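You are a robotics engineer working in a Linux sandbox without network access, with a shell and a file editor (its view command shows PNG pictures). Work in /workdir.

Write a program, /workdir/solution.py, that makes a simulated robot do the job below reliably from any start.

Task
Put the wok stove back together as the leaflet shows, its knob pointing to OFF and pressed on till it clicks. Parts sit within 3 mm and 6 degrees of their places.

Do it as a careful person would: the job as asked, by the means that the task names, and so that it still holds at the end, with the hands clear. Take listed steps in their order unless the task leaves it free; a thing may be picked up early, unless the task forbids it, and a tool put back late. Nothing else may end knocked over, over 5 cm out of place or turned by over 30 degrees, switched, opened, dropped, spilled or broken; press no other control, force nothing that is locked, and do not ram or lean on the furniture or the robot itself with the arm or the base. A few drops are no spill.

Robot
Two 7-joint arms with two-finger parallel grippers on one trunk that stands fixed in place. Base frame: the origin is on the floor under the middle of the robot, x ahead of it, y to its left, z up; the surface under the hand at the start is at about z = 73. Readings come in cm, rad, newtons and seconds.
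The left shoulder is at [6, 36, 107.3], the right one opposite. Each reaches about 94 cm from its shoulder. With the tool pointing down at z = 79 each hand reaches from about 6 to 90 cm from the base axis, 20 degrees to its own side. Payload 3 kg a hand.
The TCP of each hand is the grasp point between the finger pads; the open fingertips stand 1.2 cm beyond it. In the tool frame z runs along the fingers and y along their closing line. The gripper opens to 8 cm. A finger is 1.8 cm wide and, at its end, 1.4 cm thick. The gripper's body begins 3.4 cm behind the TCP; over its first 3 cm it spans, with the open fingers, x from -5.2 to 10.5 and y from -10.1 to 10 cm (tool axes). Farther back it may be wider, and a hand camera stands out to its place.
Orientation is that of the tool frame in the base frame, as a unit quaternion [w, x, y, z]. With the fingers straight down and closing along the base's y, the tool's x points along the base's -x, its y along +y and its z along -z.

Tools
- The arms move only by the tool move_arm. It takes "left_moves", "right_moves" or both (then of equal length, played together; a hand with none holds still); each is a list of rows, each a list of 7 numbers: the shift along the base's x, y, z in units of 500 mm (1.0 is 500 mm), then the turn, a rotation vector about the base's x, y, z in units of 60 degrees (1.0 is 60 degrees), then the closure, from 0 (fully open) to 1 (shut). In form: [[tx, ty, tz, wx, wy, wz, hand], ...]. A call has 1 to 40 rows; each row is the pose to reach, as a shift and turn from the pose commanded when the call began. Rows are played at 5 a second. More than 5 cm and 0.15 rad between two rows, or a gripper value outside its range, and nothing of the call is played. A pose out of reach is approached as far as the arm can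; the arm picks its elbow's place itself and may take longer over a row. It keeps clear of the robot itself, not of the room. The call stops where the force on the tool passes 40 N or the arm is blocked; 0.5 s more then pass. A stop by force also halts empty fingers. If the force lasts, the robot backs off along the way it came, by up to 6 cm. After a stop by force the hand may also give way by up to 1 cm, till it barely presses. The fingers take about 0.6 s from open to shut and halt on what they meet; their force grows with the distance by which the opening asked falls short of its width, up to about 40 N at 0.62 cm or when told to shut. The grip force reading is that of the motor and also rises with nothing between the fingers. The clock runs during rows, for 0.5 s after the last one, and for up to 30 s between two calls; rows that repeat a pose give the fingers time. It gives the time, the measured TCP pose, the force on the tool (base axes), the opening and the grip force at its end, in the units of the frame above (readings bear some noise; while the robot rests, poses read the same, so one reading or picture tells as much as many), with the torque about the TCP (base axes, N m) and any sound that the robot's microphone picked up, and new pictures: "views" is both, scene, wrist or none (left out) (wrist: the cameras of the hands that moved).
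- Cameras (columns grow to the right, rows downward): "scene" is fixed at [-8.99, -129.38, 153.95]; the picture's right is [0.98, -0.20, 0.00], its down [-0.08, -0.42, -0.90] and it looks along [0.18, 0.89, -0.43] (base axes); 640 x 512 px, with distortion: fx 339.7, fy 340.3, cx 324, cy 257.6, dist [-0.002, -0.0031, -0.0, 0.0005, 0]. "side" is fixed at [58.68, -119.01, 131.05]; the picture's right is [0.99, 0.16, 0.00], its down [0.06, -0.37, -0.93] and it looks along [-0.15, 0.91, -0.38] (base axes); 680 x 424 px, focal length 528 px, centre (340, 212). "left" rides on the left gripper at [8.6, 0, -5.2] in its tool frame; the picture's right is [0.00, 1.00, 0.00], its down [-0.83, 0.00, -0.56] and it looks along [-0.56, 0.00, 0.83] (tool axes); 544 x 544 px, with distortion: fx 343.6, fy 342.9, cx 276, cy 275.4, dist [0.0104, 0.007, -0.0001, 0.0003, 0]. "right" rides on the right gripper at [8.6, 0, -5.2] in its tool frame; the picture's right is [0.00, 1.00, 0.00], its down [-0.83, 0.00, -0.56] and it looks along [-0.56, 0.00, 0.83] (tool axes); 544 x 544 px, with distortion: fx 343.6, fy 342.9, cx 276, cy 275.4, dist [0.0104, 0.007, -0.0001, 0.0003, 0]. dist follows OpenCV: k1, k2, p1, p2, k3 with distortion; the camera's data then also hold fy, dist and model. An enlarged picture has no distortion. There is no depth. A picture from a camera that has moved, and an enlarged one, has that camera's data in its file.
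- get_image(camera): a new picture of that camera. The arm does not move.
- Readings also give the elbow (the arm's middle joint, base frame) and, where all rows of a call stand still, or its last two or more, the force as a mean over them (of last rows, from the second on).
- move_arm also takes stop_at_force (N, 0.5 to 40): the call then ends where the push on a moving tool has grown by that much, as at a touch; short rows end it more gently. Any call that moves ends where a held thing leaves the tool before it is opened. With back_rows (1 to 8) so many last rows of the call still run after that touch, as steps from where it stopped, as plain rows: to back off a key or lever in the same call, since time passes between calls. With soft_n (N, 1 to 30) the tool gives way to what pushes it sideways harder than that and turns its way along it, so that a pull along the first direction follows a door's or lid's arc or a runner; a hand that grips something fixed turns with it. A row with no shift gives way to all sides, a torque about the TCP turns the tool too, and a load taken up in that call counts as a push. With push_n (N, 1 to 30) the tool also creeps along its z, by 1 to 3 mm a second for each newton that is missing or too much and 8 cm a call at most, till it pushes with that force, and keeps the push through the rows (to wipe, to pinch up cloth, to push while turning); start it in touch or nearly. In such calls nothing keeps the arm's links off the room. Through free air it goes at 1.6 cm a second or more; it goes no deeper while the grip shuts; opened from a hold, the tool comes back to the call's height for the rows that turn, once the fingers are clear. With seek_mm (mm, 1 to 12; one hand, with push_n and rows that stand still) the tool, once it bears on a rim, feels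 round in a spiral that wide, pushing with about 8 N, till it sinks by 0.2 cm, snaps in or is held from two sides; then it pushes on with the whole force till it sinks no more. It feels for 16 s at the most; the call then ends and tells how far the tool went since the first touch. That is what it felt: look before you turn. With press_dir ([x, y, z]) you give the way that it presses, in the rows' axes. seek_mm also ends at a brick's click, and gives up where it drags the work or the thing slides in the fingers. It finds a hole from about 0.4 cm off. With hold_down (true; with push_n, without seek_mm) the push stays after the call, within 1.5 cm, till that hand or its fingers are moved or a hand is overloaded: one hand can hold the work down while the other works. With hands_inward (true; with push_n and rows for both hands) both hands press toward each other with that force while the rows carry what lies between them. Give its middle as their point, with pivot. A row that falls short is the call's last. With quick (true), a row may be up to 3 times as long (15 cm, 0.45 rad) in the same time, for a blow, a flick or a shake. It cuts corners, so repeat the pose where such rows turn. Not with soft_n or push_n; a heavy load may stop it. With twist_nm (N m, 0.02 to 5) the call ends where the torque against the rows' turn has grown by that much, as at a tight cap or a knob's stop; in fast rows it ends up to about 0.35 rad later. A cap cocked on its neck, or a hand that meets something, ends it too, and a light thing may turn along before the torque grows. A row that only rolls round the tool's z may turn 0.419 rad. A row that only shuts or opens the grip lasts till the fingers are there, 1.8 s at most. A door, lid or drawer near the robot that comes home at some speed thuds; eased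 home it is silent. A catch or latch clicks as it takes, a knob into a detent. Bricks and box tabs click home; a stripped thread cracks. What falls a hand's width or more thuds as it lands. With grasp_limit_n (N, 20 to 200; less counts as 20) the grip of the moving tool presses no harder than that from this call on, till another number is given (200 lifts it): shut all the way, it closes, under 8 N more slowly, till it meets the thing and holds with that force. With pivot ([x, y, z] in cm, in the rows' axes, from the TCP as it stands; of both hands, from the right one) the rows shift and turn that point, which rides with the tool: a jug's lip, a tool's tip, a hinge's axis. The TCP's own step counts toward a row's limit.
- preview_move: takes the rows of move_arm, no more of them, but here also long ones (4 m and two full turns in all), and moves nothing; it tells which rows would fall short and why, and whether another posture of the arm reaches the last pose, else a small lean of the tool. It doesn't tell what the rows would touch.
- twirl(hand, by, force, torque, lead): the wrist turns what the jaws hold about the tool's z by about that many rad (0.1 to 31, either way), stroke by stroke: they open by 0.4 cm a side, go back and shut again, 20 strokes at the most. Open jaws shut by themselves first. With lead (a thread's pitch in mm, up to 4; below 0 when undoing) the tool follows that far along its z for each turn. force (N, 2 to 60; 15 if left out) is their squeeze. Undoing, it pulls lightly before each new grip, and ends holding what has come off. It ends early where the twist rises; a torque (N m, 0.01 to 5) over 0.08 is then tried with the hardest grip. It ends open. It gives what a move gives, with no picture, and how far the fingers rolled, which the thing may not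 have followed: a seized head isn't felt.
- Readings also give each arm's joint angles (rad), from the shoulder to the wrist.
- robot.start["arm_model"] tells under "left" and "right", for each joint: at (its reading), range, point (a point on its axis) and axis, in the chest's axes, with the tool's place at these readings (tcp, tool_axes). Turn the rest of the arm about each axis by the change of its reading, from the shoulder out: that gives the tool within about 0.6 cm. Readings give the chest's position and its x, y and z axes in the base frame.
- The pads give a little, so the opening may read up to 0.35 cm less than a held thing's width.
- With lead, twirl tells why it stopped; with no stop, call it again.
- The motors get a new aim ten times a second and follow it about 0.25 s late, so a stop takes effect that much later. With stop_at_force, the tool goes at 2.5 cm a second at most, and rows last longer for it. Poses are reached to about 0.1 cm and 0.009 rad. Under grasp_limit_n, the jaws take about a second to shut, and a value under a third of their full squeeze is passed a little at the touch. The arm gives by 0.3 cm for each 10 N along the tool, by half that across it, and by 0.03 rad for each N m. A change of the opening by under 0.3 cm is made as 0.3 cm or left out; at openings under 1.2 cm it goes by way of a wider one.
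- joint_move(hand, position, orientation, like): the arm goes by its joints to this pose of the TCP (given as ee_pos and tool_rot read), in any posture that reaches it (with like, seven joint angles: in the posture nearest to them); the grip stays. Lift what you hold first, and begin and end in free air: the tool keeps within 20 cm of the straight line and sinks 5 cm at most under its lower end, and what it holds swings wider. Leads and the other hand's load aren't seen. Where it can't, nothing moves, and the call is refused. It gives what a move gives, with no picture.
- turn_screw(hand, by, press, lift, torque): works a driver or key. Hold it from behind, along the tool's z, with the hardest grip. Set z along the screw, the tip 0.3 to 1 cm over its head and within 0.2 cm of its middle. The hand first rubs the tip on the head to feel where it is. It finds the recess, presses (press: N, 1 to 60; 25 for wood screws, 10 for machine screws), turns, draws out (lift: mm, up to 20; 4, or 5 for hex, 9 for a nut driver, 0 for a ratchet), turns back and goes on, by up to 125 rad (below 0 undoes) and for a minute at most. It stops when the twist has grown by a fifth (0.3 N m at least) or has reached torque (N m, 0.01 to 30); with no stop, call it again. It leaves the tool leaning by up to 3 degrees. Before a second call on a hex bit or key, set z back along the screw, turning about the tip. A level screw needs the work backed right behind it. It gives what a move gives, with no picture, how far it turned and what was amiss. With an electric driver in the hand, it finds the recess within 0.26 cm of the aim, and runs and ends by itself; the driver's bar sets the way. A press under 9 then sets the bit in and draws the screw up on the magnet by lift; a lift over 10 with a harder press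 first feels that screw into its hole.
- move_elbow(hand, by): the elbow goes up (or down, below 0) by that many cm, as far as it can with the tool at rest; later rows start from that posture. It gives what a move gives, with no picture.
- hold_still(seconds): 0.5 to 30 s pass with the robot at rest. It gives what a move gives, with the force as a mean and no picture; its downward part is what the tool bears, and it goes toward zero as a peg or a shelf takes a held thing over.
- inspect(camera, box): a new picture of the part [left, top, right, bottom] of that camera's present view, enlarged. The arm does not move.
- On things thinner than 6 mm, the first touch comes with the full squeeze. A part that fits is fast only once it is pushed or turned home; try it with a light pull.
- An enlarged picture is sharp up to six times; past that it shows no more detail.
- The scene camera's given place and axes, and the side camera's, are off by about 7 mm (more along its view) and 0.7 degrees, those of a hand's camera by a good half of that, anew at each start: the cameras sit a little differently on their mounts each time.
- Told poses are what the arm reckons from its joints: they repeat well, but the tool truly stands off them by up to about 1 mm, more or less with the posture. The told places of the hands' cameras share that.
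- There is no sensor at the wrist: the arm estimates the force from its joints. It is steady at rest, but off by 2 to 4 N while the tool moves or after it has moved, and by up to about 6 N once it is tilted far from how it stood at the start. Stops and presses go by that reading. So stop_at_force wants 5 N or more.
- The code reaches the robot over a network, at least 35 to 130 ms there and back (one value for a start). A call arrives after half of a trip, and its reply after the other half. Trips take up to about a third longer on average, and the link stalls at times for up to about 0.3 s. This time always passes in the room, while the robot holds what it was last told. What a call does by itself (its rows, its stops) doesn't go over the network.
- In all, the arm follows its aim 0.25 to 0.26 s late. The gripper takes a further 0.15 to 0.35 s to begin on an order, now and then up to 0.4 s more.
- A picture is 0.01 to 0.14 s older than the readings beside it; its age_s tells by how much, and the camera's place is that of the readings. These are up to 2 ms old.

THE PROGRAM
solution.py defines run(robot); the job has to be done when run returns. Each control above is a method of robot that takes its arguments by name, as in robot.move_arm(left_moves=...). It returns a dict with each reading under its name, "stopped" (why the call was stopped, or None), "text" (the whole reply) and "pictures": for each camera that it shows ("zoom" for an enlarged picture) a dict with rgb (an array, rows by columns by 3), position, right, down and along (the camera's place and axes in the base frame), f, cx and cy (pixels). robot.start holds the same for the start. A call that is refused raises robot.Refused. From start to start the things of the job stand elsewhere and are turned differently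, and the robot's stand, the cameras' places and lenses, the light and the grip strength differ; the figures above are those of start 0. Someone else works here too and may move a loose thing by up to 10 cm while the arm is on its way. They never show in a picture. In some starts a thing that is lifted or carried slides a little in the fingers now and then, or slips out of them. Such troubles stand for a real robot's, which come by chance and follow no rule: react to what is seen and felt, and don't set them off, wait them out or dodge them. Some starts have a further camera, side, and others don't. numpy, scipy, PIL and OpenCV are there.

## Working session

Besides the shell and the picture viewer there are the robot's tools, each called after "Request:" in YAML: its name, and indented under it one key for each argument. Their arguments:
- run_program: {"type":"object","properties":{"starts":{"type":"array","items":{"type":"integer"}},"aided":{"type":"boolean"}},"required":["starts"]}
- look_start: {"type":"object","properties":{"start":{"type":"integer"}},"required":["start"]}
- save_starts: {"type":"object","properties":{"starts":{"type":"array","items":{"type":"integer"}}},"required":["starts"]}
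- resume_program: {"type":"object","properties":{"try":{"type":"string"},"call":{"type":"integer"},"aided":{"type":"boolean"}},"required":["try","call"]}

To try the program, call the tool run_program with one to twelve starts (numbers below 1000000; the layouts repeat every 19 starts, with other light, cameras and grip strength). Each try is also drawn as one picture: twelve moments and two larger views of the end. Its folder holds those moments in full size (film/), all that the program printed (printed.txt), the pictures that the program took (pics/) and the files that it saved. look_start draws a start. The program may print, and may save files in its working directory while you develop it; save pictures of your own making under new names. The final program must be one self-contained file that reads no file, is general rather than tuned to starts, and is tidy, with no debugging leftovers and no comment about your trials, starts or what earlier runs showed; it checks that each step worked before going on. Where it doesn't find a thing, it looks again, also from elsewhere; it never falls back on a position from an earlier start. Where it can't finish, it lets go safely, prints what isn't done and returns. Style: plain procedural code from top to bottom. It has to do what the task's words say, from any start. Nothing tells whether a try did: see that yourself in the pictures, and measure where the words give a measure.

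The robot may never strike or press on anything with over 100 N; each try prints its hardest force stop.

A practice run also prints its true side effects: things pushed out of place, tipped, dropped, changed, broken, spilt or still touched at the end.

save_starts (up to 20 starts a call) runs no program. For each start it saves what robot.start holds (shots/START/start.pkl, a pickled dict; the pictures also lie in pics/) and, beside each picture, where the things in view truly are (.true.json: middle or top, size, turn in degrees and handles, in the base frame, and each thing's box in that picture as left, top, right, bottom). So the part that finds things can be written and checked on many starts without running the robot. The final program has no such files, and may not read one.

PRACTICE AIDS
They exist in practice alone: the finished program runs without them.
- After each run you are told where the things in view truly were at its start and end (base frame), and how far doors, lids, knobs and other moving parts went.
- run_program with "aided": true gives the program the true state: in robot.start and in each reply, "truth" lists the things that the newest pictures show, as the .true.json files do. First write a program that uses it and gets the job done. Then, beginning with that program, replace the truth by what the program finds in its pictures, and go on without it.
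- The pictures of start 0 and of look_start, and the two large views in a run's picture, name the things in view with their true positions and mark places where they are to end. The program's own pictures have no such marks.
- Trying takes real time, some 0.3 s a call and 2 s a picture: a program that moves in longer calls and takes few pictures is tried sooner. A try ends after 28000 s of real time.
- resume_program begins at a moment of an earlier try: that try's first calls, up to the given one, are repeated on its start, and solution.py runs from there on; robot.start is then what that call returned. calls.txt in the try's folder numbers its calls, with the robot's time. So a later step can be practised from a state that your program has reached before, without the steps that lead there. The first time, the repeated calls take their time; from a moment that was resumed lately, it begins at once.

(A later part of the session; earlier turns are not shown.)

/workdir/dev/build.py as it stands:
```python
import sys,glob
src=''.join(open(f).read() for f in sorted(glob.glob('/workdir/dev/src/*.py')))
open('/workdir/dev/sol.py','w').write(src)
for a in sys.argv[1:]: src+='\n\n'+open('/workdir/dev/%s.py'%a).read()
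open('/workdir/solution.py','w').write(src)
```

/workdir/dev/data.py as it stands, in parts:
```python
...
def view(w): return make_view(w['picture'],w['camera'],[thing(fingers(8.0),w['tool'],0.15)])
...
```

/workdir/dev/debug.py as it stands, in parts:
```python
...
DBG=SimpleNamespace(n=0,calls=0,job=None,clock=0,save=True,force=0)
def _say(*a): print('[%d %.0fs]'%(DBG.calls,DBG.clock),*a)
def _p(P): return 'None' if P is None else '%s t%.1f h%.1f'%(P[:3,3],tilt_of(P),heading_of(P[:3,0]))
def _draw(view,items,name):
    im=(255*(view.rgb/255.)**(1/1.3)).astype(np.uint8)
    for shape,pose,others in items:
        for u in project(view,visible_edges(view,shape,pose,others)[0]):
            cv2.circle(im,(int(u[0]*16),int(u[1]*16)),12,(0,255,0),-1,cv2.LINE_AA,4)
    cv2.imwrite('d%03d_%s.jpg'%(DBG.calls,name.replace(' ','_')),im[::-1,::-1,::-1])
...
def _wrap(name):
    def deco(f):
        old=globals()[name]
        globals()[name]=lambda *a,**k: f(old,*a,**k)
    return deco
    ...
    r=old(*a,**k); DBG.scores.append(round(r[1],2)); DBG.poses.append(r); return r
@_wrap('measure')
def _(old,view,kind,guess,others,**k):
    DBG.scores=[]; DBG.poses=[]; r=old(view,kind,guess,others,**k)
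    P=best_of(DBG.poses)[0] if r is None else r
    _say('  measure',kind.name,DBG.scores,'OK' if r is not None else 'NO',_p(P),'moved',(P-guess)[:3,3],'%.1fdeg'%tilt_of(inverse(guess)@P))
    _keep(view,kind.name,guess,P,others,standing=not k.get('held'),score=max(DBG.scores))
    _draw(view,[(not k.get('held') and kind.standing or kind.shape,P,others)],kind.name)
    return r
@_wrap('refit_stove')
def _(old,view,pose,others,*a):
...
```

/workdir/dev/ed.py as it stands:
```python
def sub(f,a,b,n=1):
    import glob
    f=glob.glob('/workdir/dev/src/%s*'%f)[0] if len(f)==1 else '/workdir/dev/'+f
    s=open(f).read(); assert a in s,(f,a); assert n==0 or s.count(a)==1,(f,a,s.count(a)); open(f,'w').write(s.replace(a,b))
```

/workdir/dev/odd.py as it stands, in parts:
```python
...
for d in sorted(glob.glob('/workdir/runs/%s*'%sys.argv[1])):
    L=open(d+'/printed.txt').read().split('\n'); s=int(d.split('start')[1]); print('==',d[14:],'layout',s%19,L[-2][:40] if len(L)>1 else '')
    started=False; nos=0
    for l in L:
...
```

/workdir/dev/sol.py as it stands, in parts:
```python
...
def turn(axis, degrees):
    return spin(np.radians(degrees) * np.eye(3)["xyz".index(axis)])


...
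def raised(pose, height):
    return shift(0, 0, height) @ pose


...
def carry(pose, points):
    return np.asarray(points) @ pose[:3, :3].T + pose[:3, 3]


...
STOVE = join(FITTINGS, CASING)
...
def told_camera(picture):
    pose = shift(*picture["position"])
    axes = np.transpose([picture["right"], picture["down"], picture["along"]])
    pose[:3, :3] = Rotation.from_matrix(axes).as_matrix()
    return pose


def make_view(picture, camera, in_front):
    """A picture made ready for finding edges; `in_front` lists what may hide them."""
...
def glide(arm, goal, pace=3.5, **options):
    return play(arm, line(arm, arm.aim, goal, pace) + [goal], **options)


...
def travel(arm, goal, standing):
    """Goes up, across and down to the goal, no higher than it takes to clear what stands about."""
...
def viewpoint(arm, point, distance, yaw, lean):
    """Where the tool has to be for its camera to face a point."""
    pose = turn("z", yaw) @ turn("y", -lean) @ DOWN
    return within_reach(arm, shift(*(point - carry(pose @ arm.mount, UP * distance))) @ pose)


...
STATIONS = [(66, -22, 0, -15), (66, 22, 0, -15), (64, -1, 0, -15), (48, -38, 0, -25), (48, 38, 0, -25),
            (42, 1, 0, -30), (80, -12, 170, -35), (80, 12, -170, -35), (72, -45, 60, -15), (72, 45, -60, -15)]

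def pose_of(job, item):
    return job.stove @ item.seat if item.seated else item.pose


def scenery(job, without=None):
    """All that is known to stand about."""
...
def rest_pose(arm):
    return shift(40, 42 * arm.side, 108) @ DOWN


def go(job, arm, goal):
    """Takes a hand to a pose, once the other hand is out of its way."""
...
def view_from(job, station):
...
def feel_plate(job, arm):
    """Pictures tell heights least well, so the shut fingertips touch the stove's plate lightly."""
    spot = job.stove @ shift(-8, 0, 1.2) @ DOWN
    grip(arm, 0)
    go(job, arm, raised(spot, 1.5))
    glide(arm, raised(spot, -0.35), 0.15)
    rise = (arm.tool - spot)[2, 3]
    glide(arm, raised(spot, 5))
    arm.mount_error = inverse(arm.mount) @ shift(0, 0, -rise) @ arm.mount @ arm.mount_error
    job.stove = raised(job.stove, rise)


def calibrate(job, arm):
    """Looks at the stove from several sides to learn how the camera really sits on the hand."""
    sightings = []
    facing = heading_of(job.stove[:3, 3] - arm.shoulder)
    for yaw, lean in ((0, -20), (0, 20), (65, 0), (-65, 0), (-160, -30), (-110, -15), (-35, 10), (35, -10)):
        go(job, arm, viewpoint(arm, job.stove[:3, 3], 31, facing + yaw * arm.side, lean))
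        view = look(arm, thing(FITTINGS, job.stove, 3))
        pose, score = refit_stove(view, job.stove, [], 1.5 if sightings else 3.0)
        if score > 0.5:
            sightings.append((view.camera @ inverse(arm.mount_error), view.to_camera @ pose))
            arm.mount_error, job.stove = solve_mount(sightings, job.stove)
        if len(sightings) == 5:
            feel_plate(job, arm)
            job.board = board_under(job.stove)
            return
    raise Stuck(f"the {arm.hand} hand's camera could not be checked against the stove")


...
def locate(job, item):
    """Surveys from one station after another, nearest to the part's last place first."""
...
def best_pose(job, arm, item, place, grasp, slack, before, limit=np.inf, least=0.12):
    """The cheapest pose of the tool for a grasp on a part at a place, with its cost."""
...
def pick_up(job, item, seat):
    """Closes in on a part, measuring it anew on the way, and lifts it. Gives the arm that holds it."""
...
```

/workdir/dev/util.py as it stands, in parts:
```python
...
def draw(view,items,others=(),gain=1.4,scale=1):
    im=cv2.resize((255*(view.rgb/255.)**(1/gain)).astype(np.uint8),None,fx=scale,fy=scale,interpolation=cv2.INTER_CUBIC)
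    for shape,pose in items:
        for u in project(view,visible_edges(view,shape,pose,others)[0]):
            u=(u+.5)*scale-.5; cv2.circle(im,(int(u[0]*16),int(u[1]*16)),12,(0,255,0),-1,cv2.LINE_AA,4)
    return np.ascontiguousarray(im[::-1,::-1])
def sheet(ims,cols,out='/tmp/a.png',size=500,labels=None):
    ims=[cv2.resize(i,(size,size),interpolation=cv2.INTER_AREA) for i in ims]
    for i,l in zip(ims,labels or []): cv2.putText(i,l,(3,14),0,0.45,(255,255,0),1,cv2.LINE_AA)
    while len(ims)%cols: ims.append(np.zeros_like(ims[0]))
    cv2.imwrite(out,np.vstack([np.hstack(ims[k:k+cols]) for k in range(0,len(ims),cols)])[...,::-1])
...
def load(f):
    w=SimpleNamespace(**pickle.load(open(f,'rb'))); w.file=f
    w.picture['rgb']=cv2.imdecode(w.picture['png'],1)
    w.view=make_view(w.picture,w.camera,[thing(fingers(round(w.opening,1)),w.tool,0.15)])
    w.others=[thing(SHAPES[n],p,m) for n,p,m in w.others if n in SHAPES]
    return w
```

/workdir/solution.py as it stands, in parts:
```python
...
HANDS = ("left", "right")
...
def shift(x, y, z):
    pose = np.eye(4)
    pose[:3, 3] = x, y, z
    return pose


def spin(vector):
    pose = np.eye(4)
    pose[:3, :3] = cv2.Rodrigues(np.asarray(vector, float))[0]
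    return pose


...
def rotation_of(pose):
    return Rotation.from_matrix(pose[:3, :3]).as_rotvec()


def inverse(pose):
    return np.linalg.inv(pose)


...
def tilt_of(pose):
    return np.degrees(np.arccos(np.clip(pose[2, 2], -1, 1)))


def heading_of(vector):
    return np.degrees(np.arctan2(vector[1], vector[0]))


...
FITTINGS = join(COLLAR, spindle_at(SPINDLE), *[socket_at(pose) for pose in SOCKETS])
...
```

```bash
cd /workdir/dev; cat > /tmp/e1.py <<'EOF'
from ed import sub
sub('e','''    for yaw, lean in ((0, -20), (0, 20), (65, 0), (-65, 0), (-160, -30), (-110, -15), (-35, 10), (35, -10)):
        go(job, arm, viewpoint(arm, job.stove[:3, 3], 31, facing + yaw * arm.side, lean))
''','''    for yaw, lean, aside in CHECK_VIEWS:
        yaw = facing + yaw * arm.side
        go(job, arm, viewpoint(arm, job.stove[:3, 3] + carry(turn("z", yaw), [0, aside, 0]), 31, yaw, lean))
''')
sub('e','''

def pose_of''','''
# Views of the stove for checking a camera: yaw, lean and how far to aim beside its middle.
CHECK_VIEWS = [(0, -25, 0), (0, 25, 6), (65, 0, -7), (-65, 0, 7), (-160, -30, -6), (-110, -15, 0), (-35, 10, -6), (35, -10, 6)]


def pose_of''')
sub('e','''    glide(arm, raised(spot, -0.35), 0.15)
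    rise = (arm.tool - spot)[2, 3]
''','''    for _ in range(12):
        if glide(arm, raised(arm.aim, -0.25), 0.1)["stopped"] or (arm.tool - arm.aim)[2, 3] > 0.2:
            break
    rise = (arm.tool - spot)[2, 3]
''')
# debug: log to file, only anomalies on stdout
sub('debug.py',"def _say(*a): print('[%d %.0fs]'%(DBG.calls,DBG.clock),*a)","""_LOG=open('log.txt','w')
def _say(*a): print('[%d %.0fs]'%(DBG.calls,DBG.clock),*a,file=_LOG,flush=True)""")
sub('odd.py',"L=open(d+'/printed.txt').read().split('\\n')","L=(open(d+'/printed.txt').read()+open(d+'/log.txt').read()).split('\\n')")
sub('debug.py',"_(old,view,kind,guess,others,**k):\n    DBG.scores=[]; DBG.poses=[]; r=old(view,kind,guess,others,**k)","_m(old,view,kind,guess,others,**k):\n    DBG.scores=[]; DBG.poses=[]; r=old(view,kind,guess,others)\n    if k: others=[]")
sub('debug.py',"@_wrap('measure')\n","")
sub('debug.py',"@_wrap('refit_stove')","_wrap('measure')(_m)\n_wrap('measure_held')(lambda *a: _m(*a,held=True))\n@_wrap('feel_plate')\ndef _(old,job,arm): z=job.stove[2,3]; old(job,arm); _say('rise %.2f'%(job.stove[2,3]-z))\n@_wrap('refit_stove')")
EOF
PYTHONPATH=. python3 /tmp/e1.py
cat > cal.py <<'EOF'
_S=[]
@_wrap('refit_stove')
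def _(old,view,pose,others,*a):
    r=old(view,pose,others,*a); p=view.raw[0]
    _S.append(dict(hand=DBG.arm.hand,told=told_camera(p),seen=view.to_camera@r[0],score=r[1],picture=dict(f=p['f'],cx=p['cx'],cy=p['cy'],png=cv2.imencode('.png',p['rgb'])[1]),tool=DBG.arm.tool))
    pickle.dump(_S,open('cal.pkl','wb')); return r
def survey(*a): pass
def install(*a): pass
EOF
python3 build.py debug cal
```

```text
(no output)
```

Request:
run_program:
  starts: [50,47,49,43,42,55,48,51]

```text
start 50: the program ran to its end; ended at 101 s after 51 calls; force stops 0; side effects: none; picture: runs/024_start50/film.png
truly, at the start (base frame, cm): drip pan middle [84.0, 24.2, 75.0], turned 45.0 degrees; burner base middle [77.8, -22.5, 76.5], turned -90.0 degrees; flame ring middle [77.8, -35.5, 74.9], turned -90.0 degrees; ring cap middle [62.3, -43.9, 74.5], turned -77.0 degrees; burner crown middle [66.3, -22.5, 75.5], turned -90.0 degrees; centre cap middle [49.1, -24.7, 74.0], turned -151.0 degrees; wok support middle [58.6, 34.0, 78.8], turned 0.0 degrees; wok support middle [58.6, 28.5, 78.8], turned 0.0 degrees; wok support middle [58.6, 23.0, 78.8], turned 0.0 degrees; wok support middle [58.6, 17.5, 78.8], turned 0.0 degrees; gas knob middle [59.0, -32.8, 75.4], turned 43.0 degrees; wok stove middle [67.9, -2.0, 78.6], turned -90.0 degrees; blue draining board middle [67.3, -2.0, 74.5], turned -90.0 degrees
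truly, at the end (base frame, cm): drip pan middle [84.0, 24.2, 75.0], turned 45.0 degrees; burner base middle [77.8, -22.5, 76.5], turned -90.0 degrees; flame ring middle [77.8, -35.5, 74.9], turned -90.0 degrees; ring cap middle [62.3, -43.9, 74.5], turned -77.0 degrees; burner crown middle [66.3, -22.5, 75.5], turned -90.0 degrees; centre cap middle [49.1, -24.7, 74.0], turned -151.0 degrees; wok support middle [58.6, 34.0, 78.8], turned 0.0 degrees; wok support middle [58.6, 28.5, 78.8], turned 0.0 degrees; wok support middle [58.6, 23.0, 78.8], turned 0.0 degrees; wok support middle [58.6, 17.5, 78.8], turned 0.0 degrees; gas knob middle [59.0, -32.8, 75.4], turned 43.0 degrees

start 47: the program ran to its end; ended at 103 s after 50 calls; force stops 0; side effects: none; picture: runs/024_start47/film.png
truly, at the start (base frame, cm): drip pan middle [73.2, 37.6, 75.0], turned 14.0 degrees; burner base middle [77.8, -12.5, 76.5], turned -90.0 degrees; flame ring middle [76.0, -27.4, 74.9], turned -4.0 degrees; ring cap middle [63.8, -25.5, 74.9], turned -90.0 degrees; burner crown middle [66.3, -12.5, 75.5], turned -90.0 degrees; centre cap middle [52.5, -10.4, 75.0], turned -32.0 degrees; wok support middle [58.6, 44.0, 78.8], turned 0.0 degrees; wok support middle [58.6, 38.5, 78.8], turned 0.0 degrees; wok support middle [58.6, 33.0, 78.8], turned 0.0 degrees; wok support middle [58.6, 27.5, 78.8], turned 0.0 degrees; gas knob middle [45.3, -18.6, 74.2], turned -124.0 degrees; wok stove middle [67.9, 8.0, 78.6], turned -90.0 degrees
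truly, at the end (base frame, cm): drip pan middle [73.2, 37.6, 75.0], turned 14.0 degrees; burner base middle [77.8, -12.5, 76.5], turned -90.0 degrees; flame ring middle [76.0, -27.4, 74.9], turned -4.0 degrees; ring cap middle [63.8, -25.5, 74.9], turned -90.0 degrees; burner crown middle [66.3, -12.5, 75.5], turned -90.0 degrees; centre cap middle [52.5, -10.4, 75.0], turned -32.0 degrees; wok support middle [58.6, 44.0, 78.8], turned 0.0 degrees; wok support middle [58.6, 38.5, 78.8], turned 0.0 degrees; wok support middle [58.6, 33.0, 78.8], turned 0.0 degrees; wok support middle [58.6, 27.5, 78.8], turned 0.0 degrees; gas knob middle [45.3, -18.6, 74.2], turned -124.0 degrees; green tray middle [42.3, -68.5, 74.5], turned -90.0 degrees

start 49: the program ran to its end; ended at 100 s after 50 calls; force stops 0; side effects: none; picture: runs/024_start49/film.png
truly, at the start (base frame, cm): drip pan middle [80.9, 41.5, 75.0], turned 93.0 degrees; burner base middle [77.8, -12.5, 76.5], turned -90.0 degrees; flame ring middle [76.5, -28.0, 74.9], turned 9.0 degrees; ring cap middle [61.5, -25.5, 74.9], turned -113.0 degrees; burner crown middle [66.3, -12.5, 75.5], turned -90.0 degrees; centre cap middle [54.3, -13.8, 75.0], turned -88.0 degrees; wok support middle [58.6, 44.0, 78.8], turned 0.0 degrees; wok support middle [58.6, 38.5, 78.8], turned 0.0 degrees; wok support middle [58.6, 33.0, 78.8], turned 0.0 degrees; wok support middle [58.6, 27.5, 78.8], turned 0.0 degrees; gas knob middle [48.2, -28.1, 74.2], turned 139.0 degrees; wok stove middle [67.9, 8.0, 78.6], turned -90.0 degrees; blue draining board middle [67.3, 8.0, 74.5], turned -90.0 degrees; stove leaflet middle [94.3, -22.0, 86.3], turned -90.0 degrees
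truly, at the end (base frame, cm): drip pan middle [80.9, 41.5, 75.0], turned 93.0 degrees; burner base middle [77.8, -12.5, 76.5], turned -90.0 degrees; flame ring middle [76.5, -28.0, 74.9], turned 9.0 degrees; ring cap middle [61.5, -25.5, 74.9], turned -114.0 degrees; burner crown middle [66.3, -12.5, 75.5], turned -90.0 degrees; centre cap middle [54.3, -13.8, 75.0], turned -88.0 degrees; wok support middle [58.6, 44.0, 78.8], turned 0.0 degrees; wok support middle [58.6, 38.5, 78.8], turned 0.0 degrees; wok support middle [58.6, 33.0, 78.8], turned 0.0 degrees; wok support middle [58.6, 27.5, 78.8], turned 0.0 degrees; gas knob middle [48.2, -28.1, 74.2], turned 139.0 degrees; green tray middle [42.3, -68.5, 74.5], turned -90.0 degrees

start 43: the program ran to its end; ended at 120 s after 57 calls; force stops 0; side effects: none; picture: runs/024_start43/film.png
truly, at the start (base frame, cm): drip pan middle [82.8, 34.3, 75.0], turned -15.0 degrees; burner base middle [87.8, -17.5, 76.5], turned -90.0 degrees; flame ring middle [87.8, -30.5, 74.9], turned -90.0 degrees; ring cap middle [71.7, -38.0, 74.6], turned -89.0 degrees; burner crown middle [78.4, -14.8, 75.5], turned 89.0 degrees; centre cap middle [58.9, 5.4, 74.0], turned -60.0 degrees; wok support middle [68.6, 39.0, 78.8], turned 0.0 degrees; wok support middle [68.6, 33.5, 78.8], turned 0.0 degrees; wok support middle [68.6, 28.0, 78.8], turned 0.0 degrees; wok support middle [68.6, 22.5, 78.8], turned 0.0 degrees; gas knob middle [62.4, -25.2, 75.4], turned 91.0 degrees; wok stove middle [77.9, 3.0, 78.6], turned -90.0 degrees; blue draining board middle [77.3, 3.0, 74.5], turned -90.0 degrees
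truly, at the end (base frame, cm): drip pan middle [82.8, 34.3, 75.0], turned -15.0 degrees; burner base middle [87.8, -17.5, 76.5], turned -90.0 degrees; flame ring middle [87.8, -30.5, 74.9], turned -90.0 degrees; ring cap middle [71.7, -38.0, 74.6], turned -89.0 degrees; burner crown middle [78.4, -14.8, 75.5], turned 89.0 degrees; centre cap middle [58.9, 5.4, 74.0], turned -60.0 degrees; wok support middle [68.6, 39.0, 78.8], turned 0.0 degrees; wok support middle [68.6, 33.5, 78.8], turned 0.0 degrees; wok support middle [68.6, 28.0, 78.8], turned 0.0 degrees; wok support middle [68.6, 22.5, 78.8], turned 0.0 degrees; gas knob middle [62.4, -25.2, 75.4], turned 91.0 degrees

start 42: the program ran to its end; ended at 103 s after 51 calls; force stops 0; side effects: none; picture: runs/024_start42/film.png
truly, at the start (base frame, cm): drip pan middle [75.8, 33.9, 75.0], turned -172.0 degrees; burner base middle [77.8, -22.5, 76.5], turned -90.0 degrees; flame ring middle [77.8, -35.5, 74.9], turned -90.0 degrees; ring cap middle [60.4, -27.4, 74.9], turned -20.0 degrees; burner crown middle [87.0, -3.8, 74.3], turned -168.0 degrees; centre cap middle [48.8, -8.0, 74.0], turned -47.0 degrees; wok support middle [58.6, 34.0, 78.8], turned 0.0 degrees; wok support middle [58.6, 28.5, 78.8], turned 0.0 degrees; wok support middle [58.6, 23.0, 78.8], turned 0.0 degrees; wok support middle [58.6, 17.5, 78.8], turned 0.0 degrees; gas knob middle [47.0, -26.7, 74.2], turned 165.0 degrees; wok stove middle [67.9, -2.0, 78.6], turned -90.0 degrees; blue draining board middle [67.3, -2.0, 74.5], turned -90.0 degrees; stove leaflet middle [94.3, -32.0, 86.3], turned -90.0 degrees
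truly, at the end (base frame, cm): drip pan middle [75.8, 33.9, 75.0], turned -172.0 degrees; burner base middle [77.8, -22.5, 76.5], turned -90.0 degrees; flame ring middle [77.8, -35.5, 74.9], turned -90.0 degrees; ring cap middle [60.4, -27.4, 74.9], turned -20.0 degrees; burner crown middle [87.0, -3.8, 74.3], turned -168.0 degrees; centre cap middle [48.8, -8.0, 74.0], turned -47.0 degrees; wok support middle [58.6, 34.0, 78.8], turned 0.0 degrees; wok support middle [58.6, 28.5, 78.8], turned 0.0 degrees; wok support middle [58.6, 23.0, 78.8], turned 0.0 degrees; wok support middle [58.6, 17.5, 78.8], turned 0.0 degrees; gas knob middle [47.0, -26.7, 74.2], turned 165.0 degrees

start 55: the program ran to its end; ended at 101 s after 51 calls; force stops 0; side effects: none; picture: runs/024_start55/film.png
truly, at the start (base frame, cm): drip pan middle [78.0, 34.6, 75.0], turned -22.0 degrees; burner base middle [77.8, -17.5, 76.5], turned -90.0 degrees; flame ring middle [77.8, -30.5, 74.9], turned -90.0 degrees; ring cap middle [63.8, -30.5, 74.9], turned -90.0 degrees; burner crown middle [67.8, -14.9, 75.5], turned 151.0 degrees; centre cap middle [53.8, -18.7, 75.0], turned -47.0 degrees; wok support middle [58.6, 39.0, 78.8], turned 0.0 degrees; wok support middle [58.6, 33.5, 78.8], turned 0.0 degrees; wok support middle [58.6, 28.0, 78.8], turned 0.0 degrees; wok support middle [58.6, 22.5, 78.8], turned 0.0 degrees; gas knob middle [54.0, -33.6, 75.4], turned 27.0 degrees; wok stove middle [67.9, 3.0, 78.6], turned -90.0 degrees; blue draining board middle [67.3, 3.0, 74.5], turned -90.0 degrees; stove leaflet middle [94.3, -27.0, 86.3], turned -90.0 degrees
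truly, at the end (base frame, cm): drip pan middle [78.0, 34.6, 75.0], turned -22.0 degrees; burner base middle [77.8, -17.5, 76.5], turned -90.0 degrees; flame ring middle [77.8, -30.5, 74.9], turned -90.0 degrees; ring cap middle [63.8, -30.5, 74.9], turned -90.0 degrees; burner crown middle [67.8, -14.9, 75.5], turned 151.0 degrees; centre cap middle [53.8, -18.7, 75.0], turned -47.0 degrees; wok support middle [58.6, 39.0, 78.8], turned 0.0 degrees; wok support middle [58.6, 33.5, 78.8], turned 0.0 degrees; wok support middle [58.6, 28.0, 78.8], turned 0.0 degrees; wok support middle [58.6, 22.5, 78.8], turned 0.0 degrees; gas knob middle [54.0, -33.6, 75.4], turned 27.0 degrees

start 48: the program ran to its end; ended at 102 s after 50 calls; force stops 0; side effects: none; picture: runs/024_start48/film.png
truly, at the start (base frame, cm): drip pan middle [83.3, 33.9, 75.0], turned 151.0 degrees; burner base middle [82.8, -17.5, 76.5], turned -90.0 degrees; flame ring middle [82.8, -30.5, 74.9], turned -90.0 degrees; ring cap middle [68.8, -30.5, 74.9], turned -90.0 degrees; burner crown middle [71.3, -17.5, 75.5], turned -90.0 degrees; centre cap middle [64.0, -14.1, 75.0], turned -4.0 degrees; wok support middle [63.6, 39.0, 78.8], turned 0.0 degrees; wok support middle [63.6, 33.5, 78.8], turned 0.0 degrees; wok support middle [63.6, 28.0, 78.8], turned 0.0 degrees; wok support middle [63.6, 22.5, 78.8], turned 0.0 degrees; gas knob middle [54.0, -34.9, 74.9], turned -99.0 degrees; wok stove middle [72.9, 3.0, 78.6], turned -90.0 degrees; blue draining board middle [72.3, 3.0, 74.5], turned -90.0 degrees
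truly, at the end (base frame, cm): drip pan middle [83.3, 33.9, 75.0], turned 151.0 degrees; burner base middle [82.8, -17.5, 76.5], turned -90.0 degrees; flame ring middle [82.8, -30.5, 74.9], turned -90.0 degrees; ring cap middle [68.8, -30.5, 74.9], turned -90.0 degrees; burner crown middle [71.3, -17.5, 75.5], turned -90.0 degrees; centre cap middle [64.0, -14.1, 75.0], turned -4.0 degrees; wok support middle [63.6, 39.0, 78.8], turned 0.0 degrees; wok support middle [63.6, 33.5, 78.8], turned 0.0 degrees; wok support middle [63.6, 28.0, 78.8], turned 0.0 degrees; wok support middle [63.6, 22.5, 78.8], turned 0.0 degrees; gas knob middle [54.0, -34.9, 74.9], turned -99.0 degrees

start 51: the program ran to its end; ended at 99 s after 51 calls; force stops 0; side effects: none; picture: runs/024_start51/film.png
truly, at the start (base frame, cm): drip pan middle [88.1, 38.6, 75.0], turned 3.0 degrees; burner base middle [82.8, -12.5, 76.5], turned -90.0 degrees; flame ring middle [82.8, -25.5, 74.9], turned -90.0 degrees; ring cap middle [68.8, -32.5, 74.8], turned -12.0 degrees; burner crown middle [73.6, -13.5, 75.5], turned 17.0 degrees; centre cap middle [53.7, 7.1, 74.0], turned -59.0 degrees; wok support middle [63.6, 44.0, 78.8], turned 0.0 degrees; wok support middle [63.6, 38.5, 78.8], turned 0.0 degrees; wok support middle [63.6, 33.0, 78.8], turned 0.0 degrees; wok support middle [63.6, 27.5, 78.8], turned 0.0 degrees; gas knob middle [63.2, -22.0, 75.4], turned 68.0 degrees; wok stove middle [72.9, 8.0, 78.6], turned -90.0 degrees; blue draining board middle [72.3, 8.0, 74.5], turned -90.0 degrees
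truly, at the end (base frame, cm): drip pan middle [88.1, 38.6, 75.0], turned 3.0 degrees; burner base middle [82.8, -12.5, 76.5], turned -90.0 degrees; flame ring middle [82.8, -25.5, 74.9], turned -90.0 degrees; ring cap middle [68.8, -32.5, 74.8], turned -12.0 degrees; burner crown middle [73.6, -13.5, 75.5], turned 17.0 degrees; centre cap middle [53.7, 7.1, 74.0], turned -59.0 degrees; wok support middle [63.6, 44.0, 78.8], turned 0.0 degrees; wok support middle [63.6, 38.5, 78.8], turned 0.0 degrees; wok support middle [63.6, 33.0, 78.8], turned 0.0 degrees; wok support middle [63.6, 27.5, 78.8], turned 0.0 degrees; gas knob middle [63.2, -22.0, 75.4], turned 68.0 degrees; green tray middle [47.3, -68.5, 74.5], turned -90.0 degrees
```

```bash
cd /workdir/dev; python3 build.py; grep -h -E "rise|calibrated|STOP" ../runs/024*/log.txt | cut -c1-120 | paste - - | cut -c1-150
cat > t15.py <<'EOF'
from util import *
from scipy.optimize import least_squares
def solve(sightings,stove,wt,wr,wl,loss='linear'):
    marks=FITTINGS.edges[::25,0]
    def unpack(v): return shift(*v[:3])@spin(v[3:6]), stove@shift(*v[6:9])@spin(v[9:])
    def misfit(v):
        e,p=unpack(v); t=[wt*v[:3],wr*v[3:6],wl*p[2,:2]]
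        for told,seen in sightings:
            a,b=carry(inverse(told@e)@p,marks),carry(seen,marks); t.append((a[:,:2]*b[:,2:]/a[:,2:]-b[:,:2]).ravel())
        return np.concatenate(t)
    r=least_squares(misfit,np.zeros(12)); return *unpack(r.x), np.sqrt((r.fun[8:].reshape(len(sightings),-1)**2).mean(1))
print(len(FITTINGS.edges[::25]))
for wt,wr,wl in((.01,1,10),(.3,20,100),(.6,40,300),(1.5,100,500)):
    E=[]
    for f in sorted(glob.glob('/workdir/runs/024*/cal.pkl')):
        s=int(f.split('start')[1][:2]); S=pickle.load(open(f,'rb'))
        c=[t for t in json.load(open('/workdir/shots/%d/pics/000_scene.true.json'%(s%19)))['things'] if 'wok stove'==t['name']][0]['centre']
        T=shift(c[0]+1.2,c[1],81.2)
        for h in HANDS:
            x=[(a['told'],a['seen']) for a in S if a['hand']==h and a['score']>.5]
            e,p,res=solve(x,T,wt,wr,wl); E.append([*(p-T)[:3,3],tilt_of(p),heading_of(p[:3,0]),*e[:3,3],*np.degrees(rotation_of(e))])
            if wt==.6: print(s,h,np.array(E[-1]),res,np.array([a['score'] for a in S if a['hand']==h]))
    print(wt,'rms',np.sqrt((np.array(E)**2).mean(0)),'\n    max',abs(np.array(E)).max(0))
EOF
OMP_NUM_THREADS=1 python3 t15.py
```

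```text
[25 49s] rise 0.17	[25 49s] calibrated right [69.1  -1.91 81.29] t0.0 h0.0 [-0.03  0.3  -0.06]
[48 96s] rise -0.03	[48 96s] calibrated left [69.04 -1.88 81.24] t0.1 h-0.0 [-0.11  0.26  0.57]
[31 67s] rise 0.19	[31 67s] calibrated right [79.07  3.05 81.23] t0.0 h0.2 [-0.09  0.17 -0.49]
[54 112s] rise -0.03	[54 112s] calibrated left [79.14  2.96 81.24] t0.0 h-0.1 [-0.04 -0.16  0.23]
[24 48s] rise 0.26	[24 48s] calibrated right [69.06  8.04 81.16] t0.1 h-0.1 [ 0.33  0.03 -0.24]
[47 96s] rise 0.03	[47 96s] calibrated left [69.21  8.04 81.21] t0.1 h0.1 [-0.28  0.25  0.18]
[24 48s] rise 0.22	[24 48s] calibrated right [74.05  2.83 81.23] t0.2 h-0.0 [-0.19  0.36  0.3 ]
[47 95s] rise -0.05	[47 95s] calibrated left [74.19  2.87 81.21] t0.1 h0.1 [-0.42  0.22 -0.34]
[24 47s] rise 0.30	[24 47s] calibrated right [69.05  8.04 81.22] t0.2 h-0.4 [-0.23 -0.29 -0.32]
[47 93s] rise 0.07	[47 93s] calibrated left [69.28  8.   81.27] t0.2 h0.2 [ 0.3  -0.42 -0.19]
[24 46s] rise 0.23	[24 46s] calibrated right [69.05 -2.   81.26] t0.0 h0.1 [-0.12  0.03 -0.62]
[48 94s] rise -0.14	[48 94s] calibrated left [69.06 -2.22 81.09] t0.6 h0.2 [-0.06  0.35 -0.84]
[24 46s] rise 0.32	[24 46s] calibrated right [74.14  7.97 81.22] t0.1 h-0.0 [ 0.13  0.13 -0.26]
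[48 92s] rise -0.03	[48 92s] calibrated left [74.15  8.12 81.21] t0.1 h0.0 [-0.15  0.04  0.8 ]
[25 48s] rise 0.15	[25 48s] calibrated right [69.03  3.12 81.2 ] t0.1 h0.3 [-0.01  0.4   0.94]
[48 94s] rise 0.03	[48 94s] calibrated left [69.09  3.06 81.24] t0.1 h0.0 [-0.27  0.29  0.09]
53
0.01 rms [0.07 0.1  0.16 0.19 0.16 0.21 0.26 0.48 0.24 0.23 0.29] 
    max [0.18 0.22 0.3  0.59 0.38 0.42 0.46 1.06 0.71 0.47 0.64]
0.3 rms [0.07 0.1  0.16 0.05 0.16 0.21 0.23 0.48 0.18 0.21 0.27] 
    max [0.18 0.22 0.3  0.14 0.39 0.43 0.43 1.06 0.45 0.45 0.61]
42 left [-0.06  0.12  0.06  0.   -0.09 -0.06  0.18  0.56  0.3   0.17 -0.31] [0.01 0.01 0.01 0.01 0.02] [0.77 0.82 0.81 0.79 0.77]
42 right [-0.    0.09 -0.08  0.   -0.01  0.    0.22  0.08 -0.13  0.16  0.09] [0.02 0.01 0.01 0.01 0.01] [0.78 0.83 0.82 0.82 0.78]
43 left [ 0.04 -0.04  0.08  0.   -0.03 -0.01 -0.14  0.2   0.12  0.18  0.36] [0.02 0.02 0.01 0.02 0.01] [0.76 0.74 0.8  0.76 0.73]
43 right [-0.03  0.04 -0.18  0.    0.13 -0.1   0.05 -0.32 -0.09 -0.16 -0.19] [0.01 0.01 0.01 0.01 0.01] [0.71 0.73 0.74 0.76 0.71]
47 left [ 0.11  0.05 -0.05  0.   -0.04 -0.17  0.2   0.23 -0.03  0.26 -0.27] [0.02 0.02 0.02 0.01 0.02] [0.76 0.79 0.85 0.8  0.75]
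47 right [-0.04  0.04 -0.29  0.   -0.08  0.37 -0.07 -0.04 -0.07  0.4   0.24] [0.01 0.02 0.02 0.01 0.01] [0.72 0.7  0.73 0.76 0.71]
48 left [ 0.09 -0.13  0.04  0.    0.08 -0.44  0.18 -0.35  0.09 -0.27 -0.25] [0.02 0.02 0.01 0.02 0.01] [0.73 0.67 0.72 0.74 0.73]
48 right [-0.04 -0.17 -0.2   0.01 -0.02 -0.18  0.18  0.48 -0.02 -0.05  0.04] [0.02 0.01 0.02 0.02 0.01] [0.81 0.86 0.83 0.82 0.78]
49 left [ 0.18  0.    0.02  0.01  0.22  0.33 -0.37 -0.16 -0.1   0.1   0.06] [0.06 0.08 0.02 0.03 0.03] [0.78 0.79 0.83 0.79 0.8 ]
49 right [-0.05  0.05 -0.26  0.01 -0.39 -0.24 -0.41 -0.08  0.09 -0.22 -0.1 ] [0.01 0.03 0.03 0.01 0.02] [0.76 0.78 0.78 0.8  0.76]
50 left [-0.03 -0.22 -0.01  0.02  0.27 -0.16  0.18 -0.87  0.3   0.08  0.31] [0.14 0.21 0.11 0.08 0.06] [0.77 0.81 0.8  0.78 0.78]
50 right [-0.05  0.   -0.17  0.    0.13 -0.11 -0.09 -0.42 -0.03  0.01  0.04] [0.02 0.01 0.01 0.01 0.01] [0.76 0.82 0.81 0.82 0.77]
51 left [ 0.05  0.12  0.03  0.   -0.06 -0.14  0.05  0.77 -0.02 -0.11 -0.55] [0.01 0.02 0.02 0.02 0.01] [0.75 0.78 0.81 0.8  0.74]
51 right [ 0.04 -0.03 -0.3   0.   -0.03  0.12 -0.06  0.    0.01 -0.05 -0.03] [0.02 0.02 0.02 0.03 0.02] [0.79 0.85 0.82 0.85 0.76]
55 left [-0.01  0.06 -0.    0.   -0.04 -0.24  0.25  0.12  0.02 -0.06 -0.22] [0.01 0.03 0.01 0.02 0.01] [0.73 0.73 0.75 0.72 0.73]
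55 right [-0.07  0.11 -0.16  0.    0.32 -0.    0.25  1.06  0.1  -0.02 -0.16] [0.02 0.01 0.01 0.01 0.01] [0.79 0.86 0.8  0.85 0.74]
0.6 rms [0.07 0.1  0.16 0.01 0.17 0.21 0.21 0.47 0.13 0.18 0.24] 
    max [0.18 0.22 0.3  0.02 0.39 0.44 0.41 1.06 0.3  0.4  0.55]
1.5 rms [0.07 0.1  0.16 0.   0.2  0.21 0.18 0.43 0.07 0.12 0.15] 
    max [0.18 0.22 0.3  0.01 0.4  0.45 0.38 0.98 0.14 0.29 0.34]
```

```bash
cd /workdir/dev; cat > t16.py <<'EOF'
exec(open('t15.py').read().split('print(len')[0])
ims=[]
for s in (50,49):
    S=pickle.load(open('/workdir/runs/024_start%d/cal.pkl'%s,'rb'))
    c=[t for t in json.load(open('/workdir/shots/%d/pics/000_scene.true.json'%(s%19)))['things'] if 'wok stove'==t['name']][0]['centre']
    T=shift(c[0]+1.2,c[1],81.2); A=[a for a in S if a['hand']=='left']
    e,p,res=solve([(a['told'],a['seen']) for a in A],T,.6,40,300)
    for a in A:
        W=a['told']@e@a['seen']; print(s,(W-T)[:3,3],np.degrees(rotation_of(W)),a['picture']['f'],(inverse(a['tool'])@a['told'])[:3,3],np.degrees(rotation_of(inverse(MOUNT)@inverse(a['tool'])@a['told'])))
        if s==50:
            q=a['picture']; q['rgb']=cv2.imdecode(q['png'],1); v=make_view(q,a['told']@e,[]); ims.append(draw(v,[(STOVE,W)]))
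sheet(ims[:2],2,size=750)
EOF
OMP_NUM_THREADS=1 python3 t16.py
```

```text
50 [-0.14 -0.37  0.13] [-0.22  0.53  0.08] 578.7 [ 8.57 -0.13 -5.29] [ 0.11  0.06 -0.13]
50 [0.02 0.13 0.07] [0.03 0.15 0.53] 522.0 [ 8.52 -0.11 -5.17] [ 0.07  0.04 -0.1 ]
50 [-0.18 -0.35  0.04] [-0.42  0.61  0.16] 565.7 [ 8.69 -0.16 -5.25] [ 0.08  0.07 -0.12]
50 [-0.03 -0.21  0.18] [-0.15  0.06  0.16] 611.4 [ 8.49  0.06 -5.27] [ 0.04  0.08 -0.1 ]
50 [-0.   -0.12  0.13] [-0.42 -0.06  0.28] 574.2 [ 8.72  0.14 -5.17] [-0.   -0.01 -0.1 ]
49 [ 0.22  0.06 -0.04] [ 0.37 -0.11  0.28] 565.3 [ 8.54 -0.07 -5.3 ] [ 0.02 -0.02  0.1 ]
49 [ 0.16 -0.1   0.03] [-0.05  0.01  0.13] 544.6 [ 8.5  -0.09 -5.18] [ 0.1  -0.    0.03]
49 [0.19 0.01 0.05] [ 0.06 -0.13  0.27] 529.1 [ 8.64 -0.14 -5.27] [ 0.07 -0.02  0.04]
49 [ 0.17 -0.   -0.05] [ 0.23 -0.01  0.25] 560.3 [ 8.53  0.09 -5.24] [-0.01 -0.04  0.06]
49 [ 0.17 -0.03 -0.11] [0.01 0.04 0.22] 572.3 [ 8.74  0.1  -5.18] [ 0.04 -0.07  0.04]
```

View /tmp/a.png

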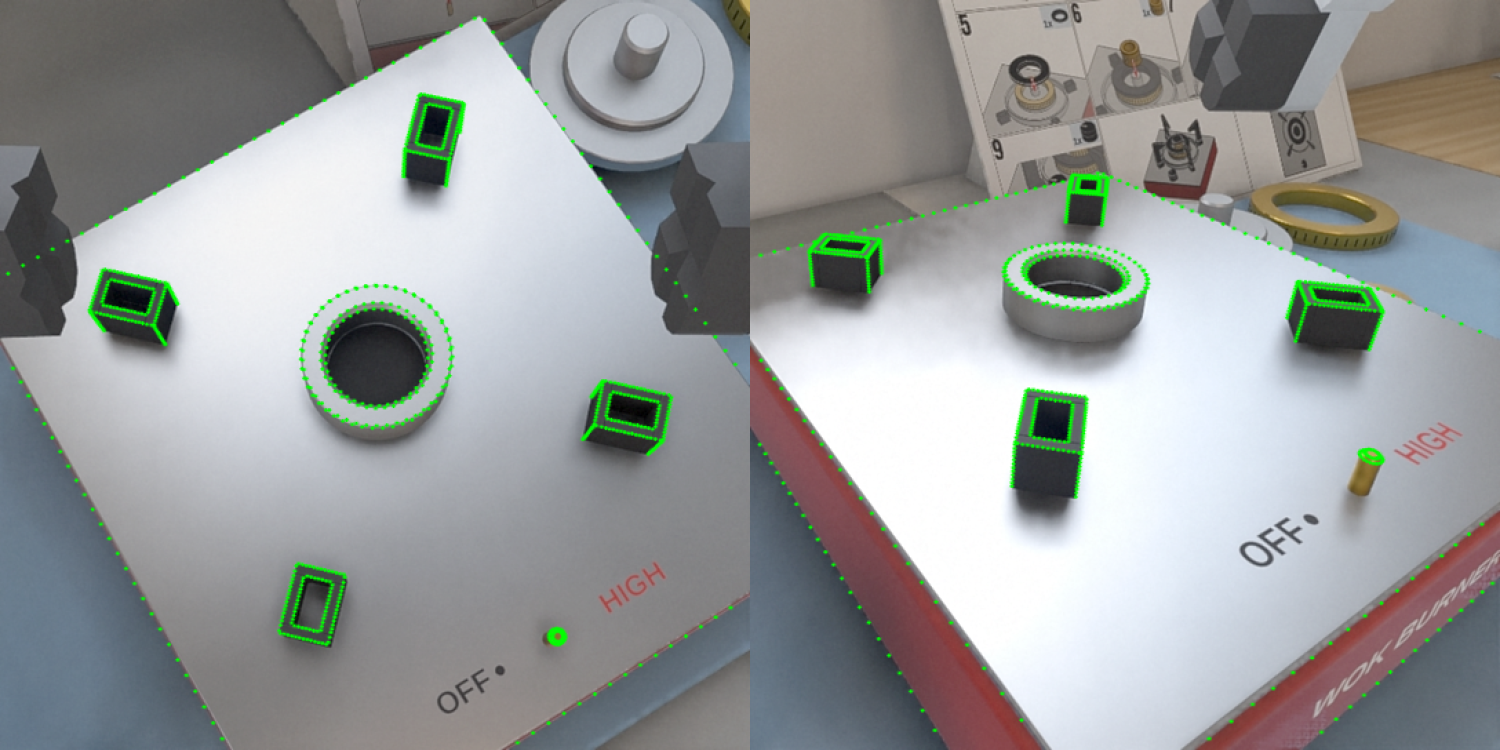

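```bash
cd /workdir/dev; cat > cal2.py <<'EOF'
@_wrap('look')
def _(old,arm,*a,**k):
    v=old(arm,*a,**k); arm.robot.hold_still(seconds=2); w=old(arm,*a,**k)
    g=lambda x: cv2.cvtColor(x.rgb,cv2.COLOR_RGB2GRAY).astype(np.float32)
    print(arm.hand,(w.camera-v.camera)[:3,3],np.array(cv2.phaseCorrelate(g(v),g(w))[0]),v.raw[0].get('age_s'))
    return w
EOF
python3 build.py debug cal cal2
```

```text
(no output)
```

Request:
run_program:
  starts: [50]

```text
start 50: the program ran to its end; ended at 128 s after 73 calls; force stops 0; side effects: none; picture: runs/025_start50/film.png
truly, at the start (base frame, cm): drip pan middle [84.0, 24.2, 75.0], turned 45.0 degrees; burner base middle [77.8, -22.5, 76.5], turned -90.0 degrees; flame ring middle [77.8, -35.5, 74.9], turned -90.0 degrees; ring cap middle [62.3, -43.9, 74.5], turned -77.0 degrees; burner crown middle [66.3, -22.5, 75.5], turned -90.0 degrees; centre cap middle [49.1, -24.7, 74.0], turned -151.0 degrees; wok support middle [58.6, 34.0, 78.8], turned 0.0 degrees; wok support middle [58.6, 28.5, 78.8], turned 0.0 degrees; wok support middle [58.6, 23.0, 78.8], turned 0.0 degrees; wok support middle [58.6, 17.5, 78.8], turned 0.0 degrees; gas knob middle [59.0, -32.8, 75.4], turned 43.0 degrees; wok stove middle [67.9, -2.0, 78.6], turned -90.0 degrees; blue draining board middle [67.3, -2.0, 74.5], turned -90.0 degrees
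truly, at the end (base frame, cm): drip pan middle [84.0, 24.2, 75.0], turned 45.0 degrees; burner base middle [77.8, -22.5, 76.5], turned -90.0 degrees; flame ring middle [77.8, -35.5, 74.9], turned -90.0 degrees; ring cap middle [62.3, -43.9, 74.5], turned -77.0 degrees; burner crown middle [66.3, -22.5, 75.5], turned -90.0 degrees; centre cap middle [49.1, -24.7, 74.0], turned -151.0 degrees; wok support middle [58.6, 34.0, 78.8], turned 0.0 degrees; wok support middle [58.6, 28.5, 78.8], turned 0.0 degrees; wok support middle [58.6, 23.0, 78.8], turned 0.0 degrees; wok support middle [58.6, 17.5, 78.8], turned 0.0 degrees; gas knob middle [59.0, -32.8, 75.4], turned 43.0 degrees
right [-0.02 -0.03  0.09] [ 0.01 -0.52] 0.037
right [-0.01 -0.01  0.  ] [0.08 0.14] 0.021
right [ 0.02 -0.    0.01] [ 0.23 -0.47] 0.029
right [-0. -0. -0.] [-0.1  -0.15] 0.045
right [-0.   -0.01 -0.  ] [-0.02  0.07] 0.037
right [ 0.01 -0.    0.01] [-0.12 -0.07] 0.021
left [-0.01  0.   -0.01] [0.11 0.17] 0.045
left [ 0.01 -0.01  0.  ] [ 0.09 -0.03] 0.026
left [-0.01  0.   -0.  ] [ 0.09 -0.14] 0.028
left [-0.    0.01  0.01] [-0.02 -0.05] 0.04
left [ 0.01  0.01 -0.01] [-0.01 -0.04] 0.044
```

```bash
cd /workdir/dev; cat > /tmp/e1.py <<'EOF'
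from ed import sub
sub('e','terms = [0.01 * values[:3], values[3:6], 10 * pose[2, :2]]','terms = [0.6 * values[:3], 40 * values[3:6], 300 * pose[2, :2]]')
EOF
PYTHONPATH=. python3 /tmp/e1.py
cat > droptest.py <<'EOF'
def install(job,item):
    rng=DBG.rng=getattr(DBG,'rng',None) or np.random.default_rng(int(1e4*job.stove[0,3])%1000)
    for _ in range(2):
        try: locate(job,item); arm=pick_up(job,item,item.seat)
        except Stuck: return
        if arm: break
    else: return
    _,goal=best_pose(job,arm,item,job.stove@item.seat,inverse(arm.load.pose),item.kind.slack,arm.aim,least=-0.15)
    if goal is None: return
    for o in job.arms:
        if o is not arm: travel(o,rest_pose(o),scenery(job))
    global play
    real=play; got=[]
    play=lambda a,p,**k: (got.extend(p),dict(stopped=None))[1]
    travel(arm,raised(goal,item.kind.entry+1.5),scenery(job)); play=real
    k=int(rng.integers(0,min(5,len(got))))
    rows=[[*(p-arm.aim)[:3,3]/50,*rotation_of(p@inverse(arm.aim))/np.radians(60),1 if i<k else 1-(item.kind.width+.6)/8] for i,p in enumerate(got[:20])]
    arm.robot.move_arm(**{arm.hand+'_moves':np.array(rows).tolist()}); arm.aim=got[:20][-1]; arm.load=None; arm.asked=8
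    glide(arm,raised(arm.aim,5)); item.seated=False; item.pose=shift(0,0,0)
    print(item.kind.name,k,end='; ')
    if item is job.items[-1]:
        for n,st in enumerate(STATIONS[:2]):
            a,v=view_from(job,st); _draw(v,[],'end%d'%n)
EOF
python3 build.py debug droptest
```

```text
(no output)
```

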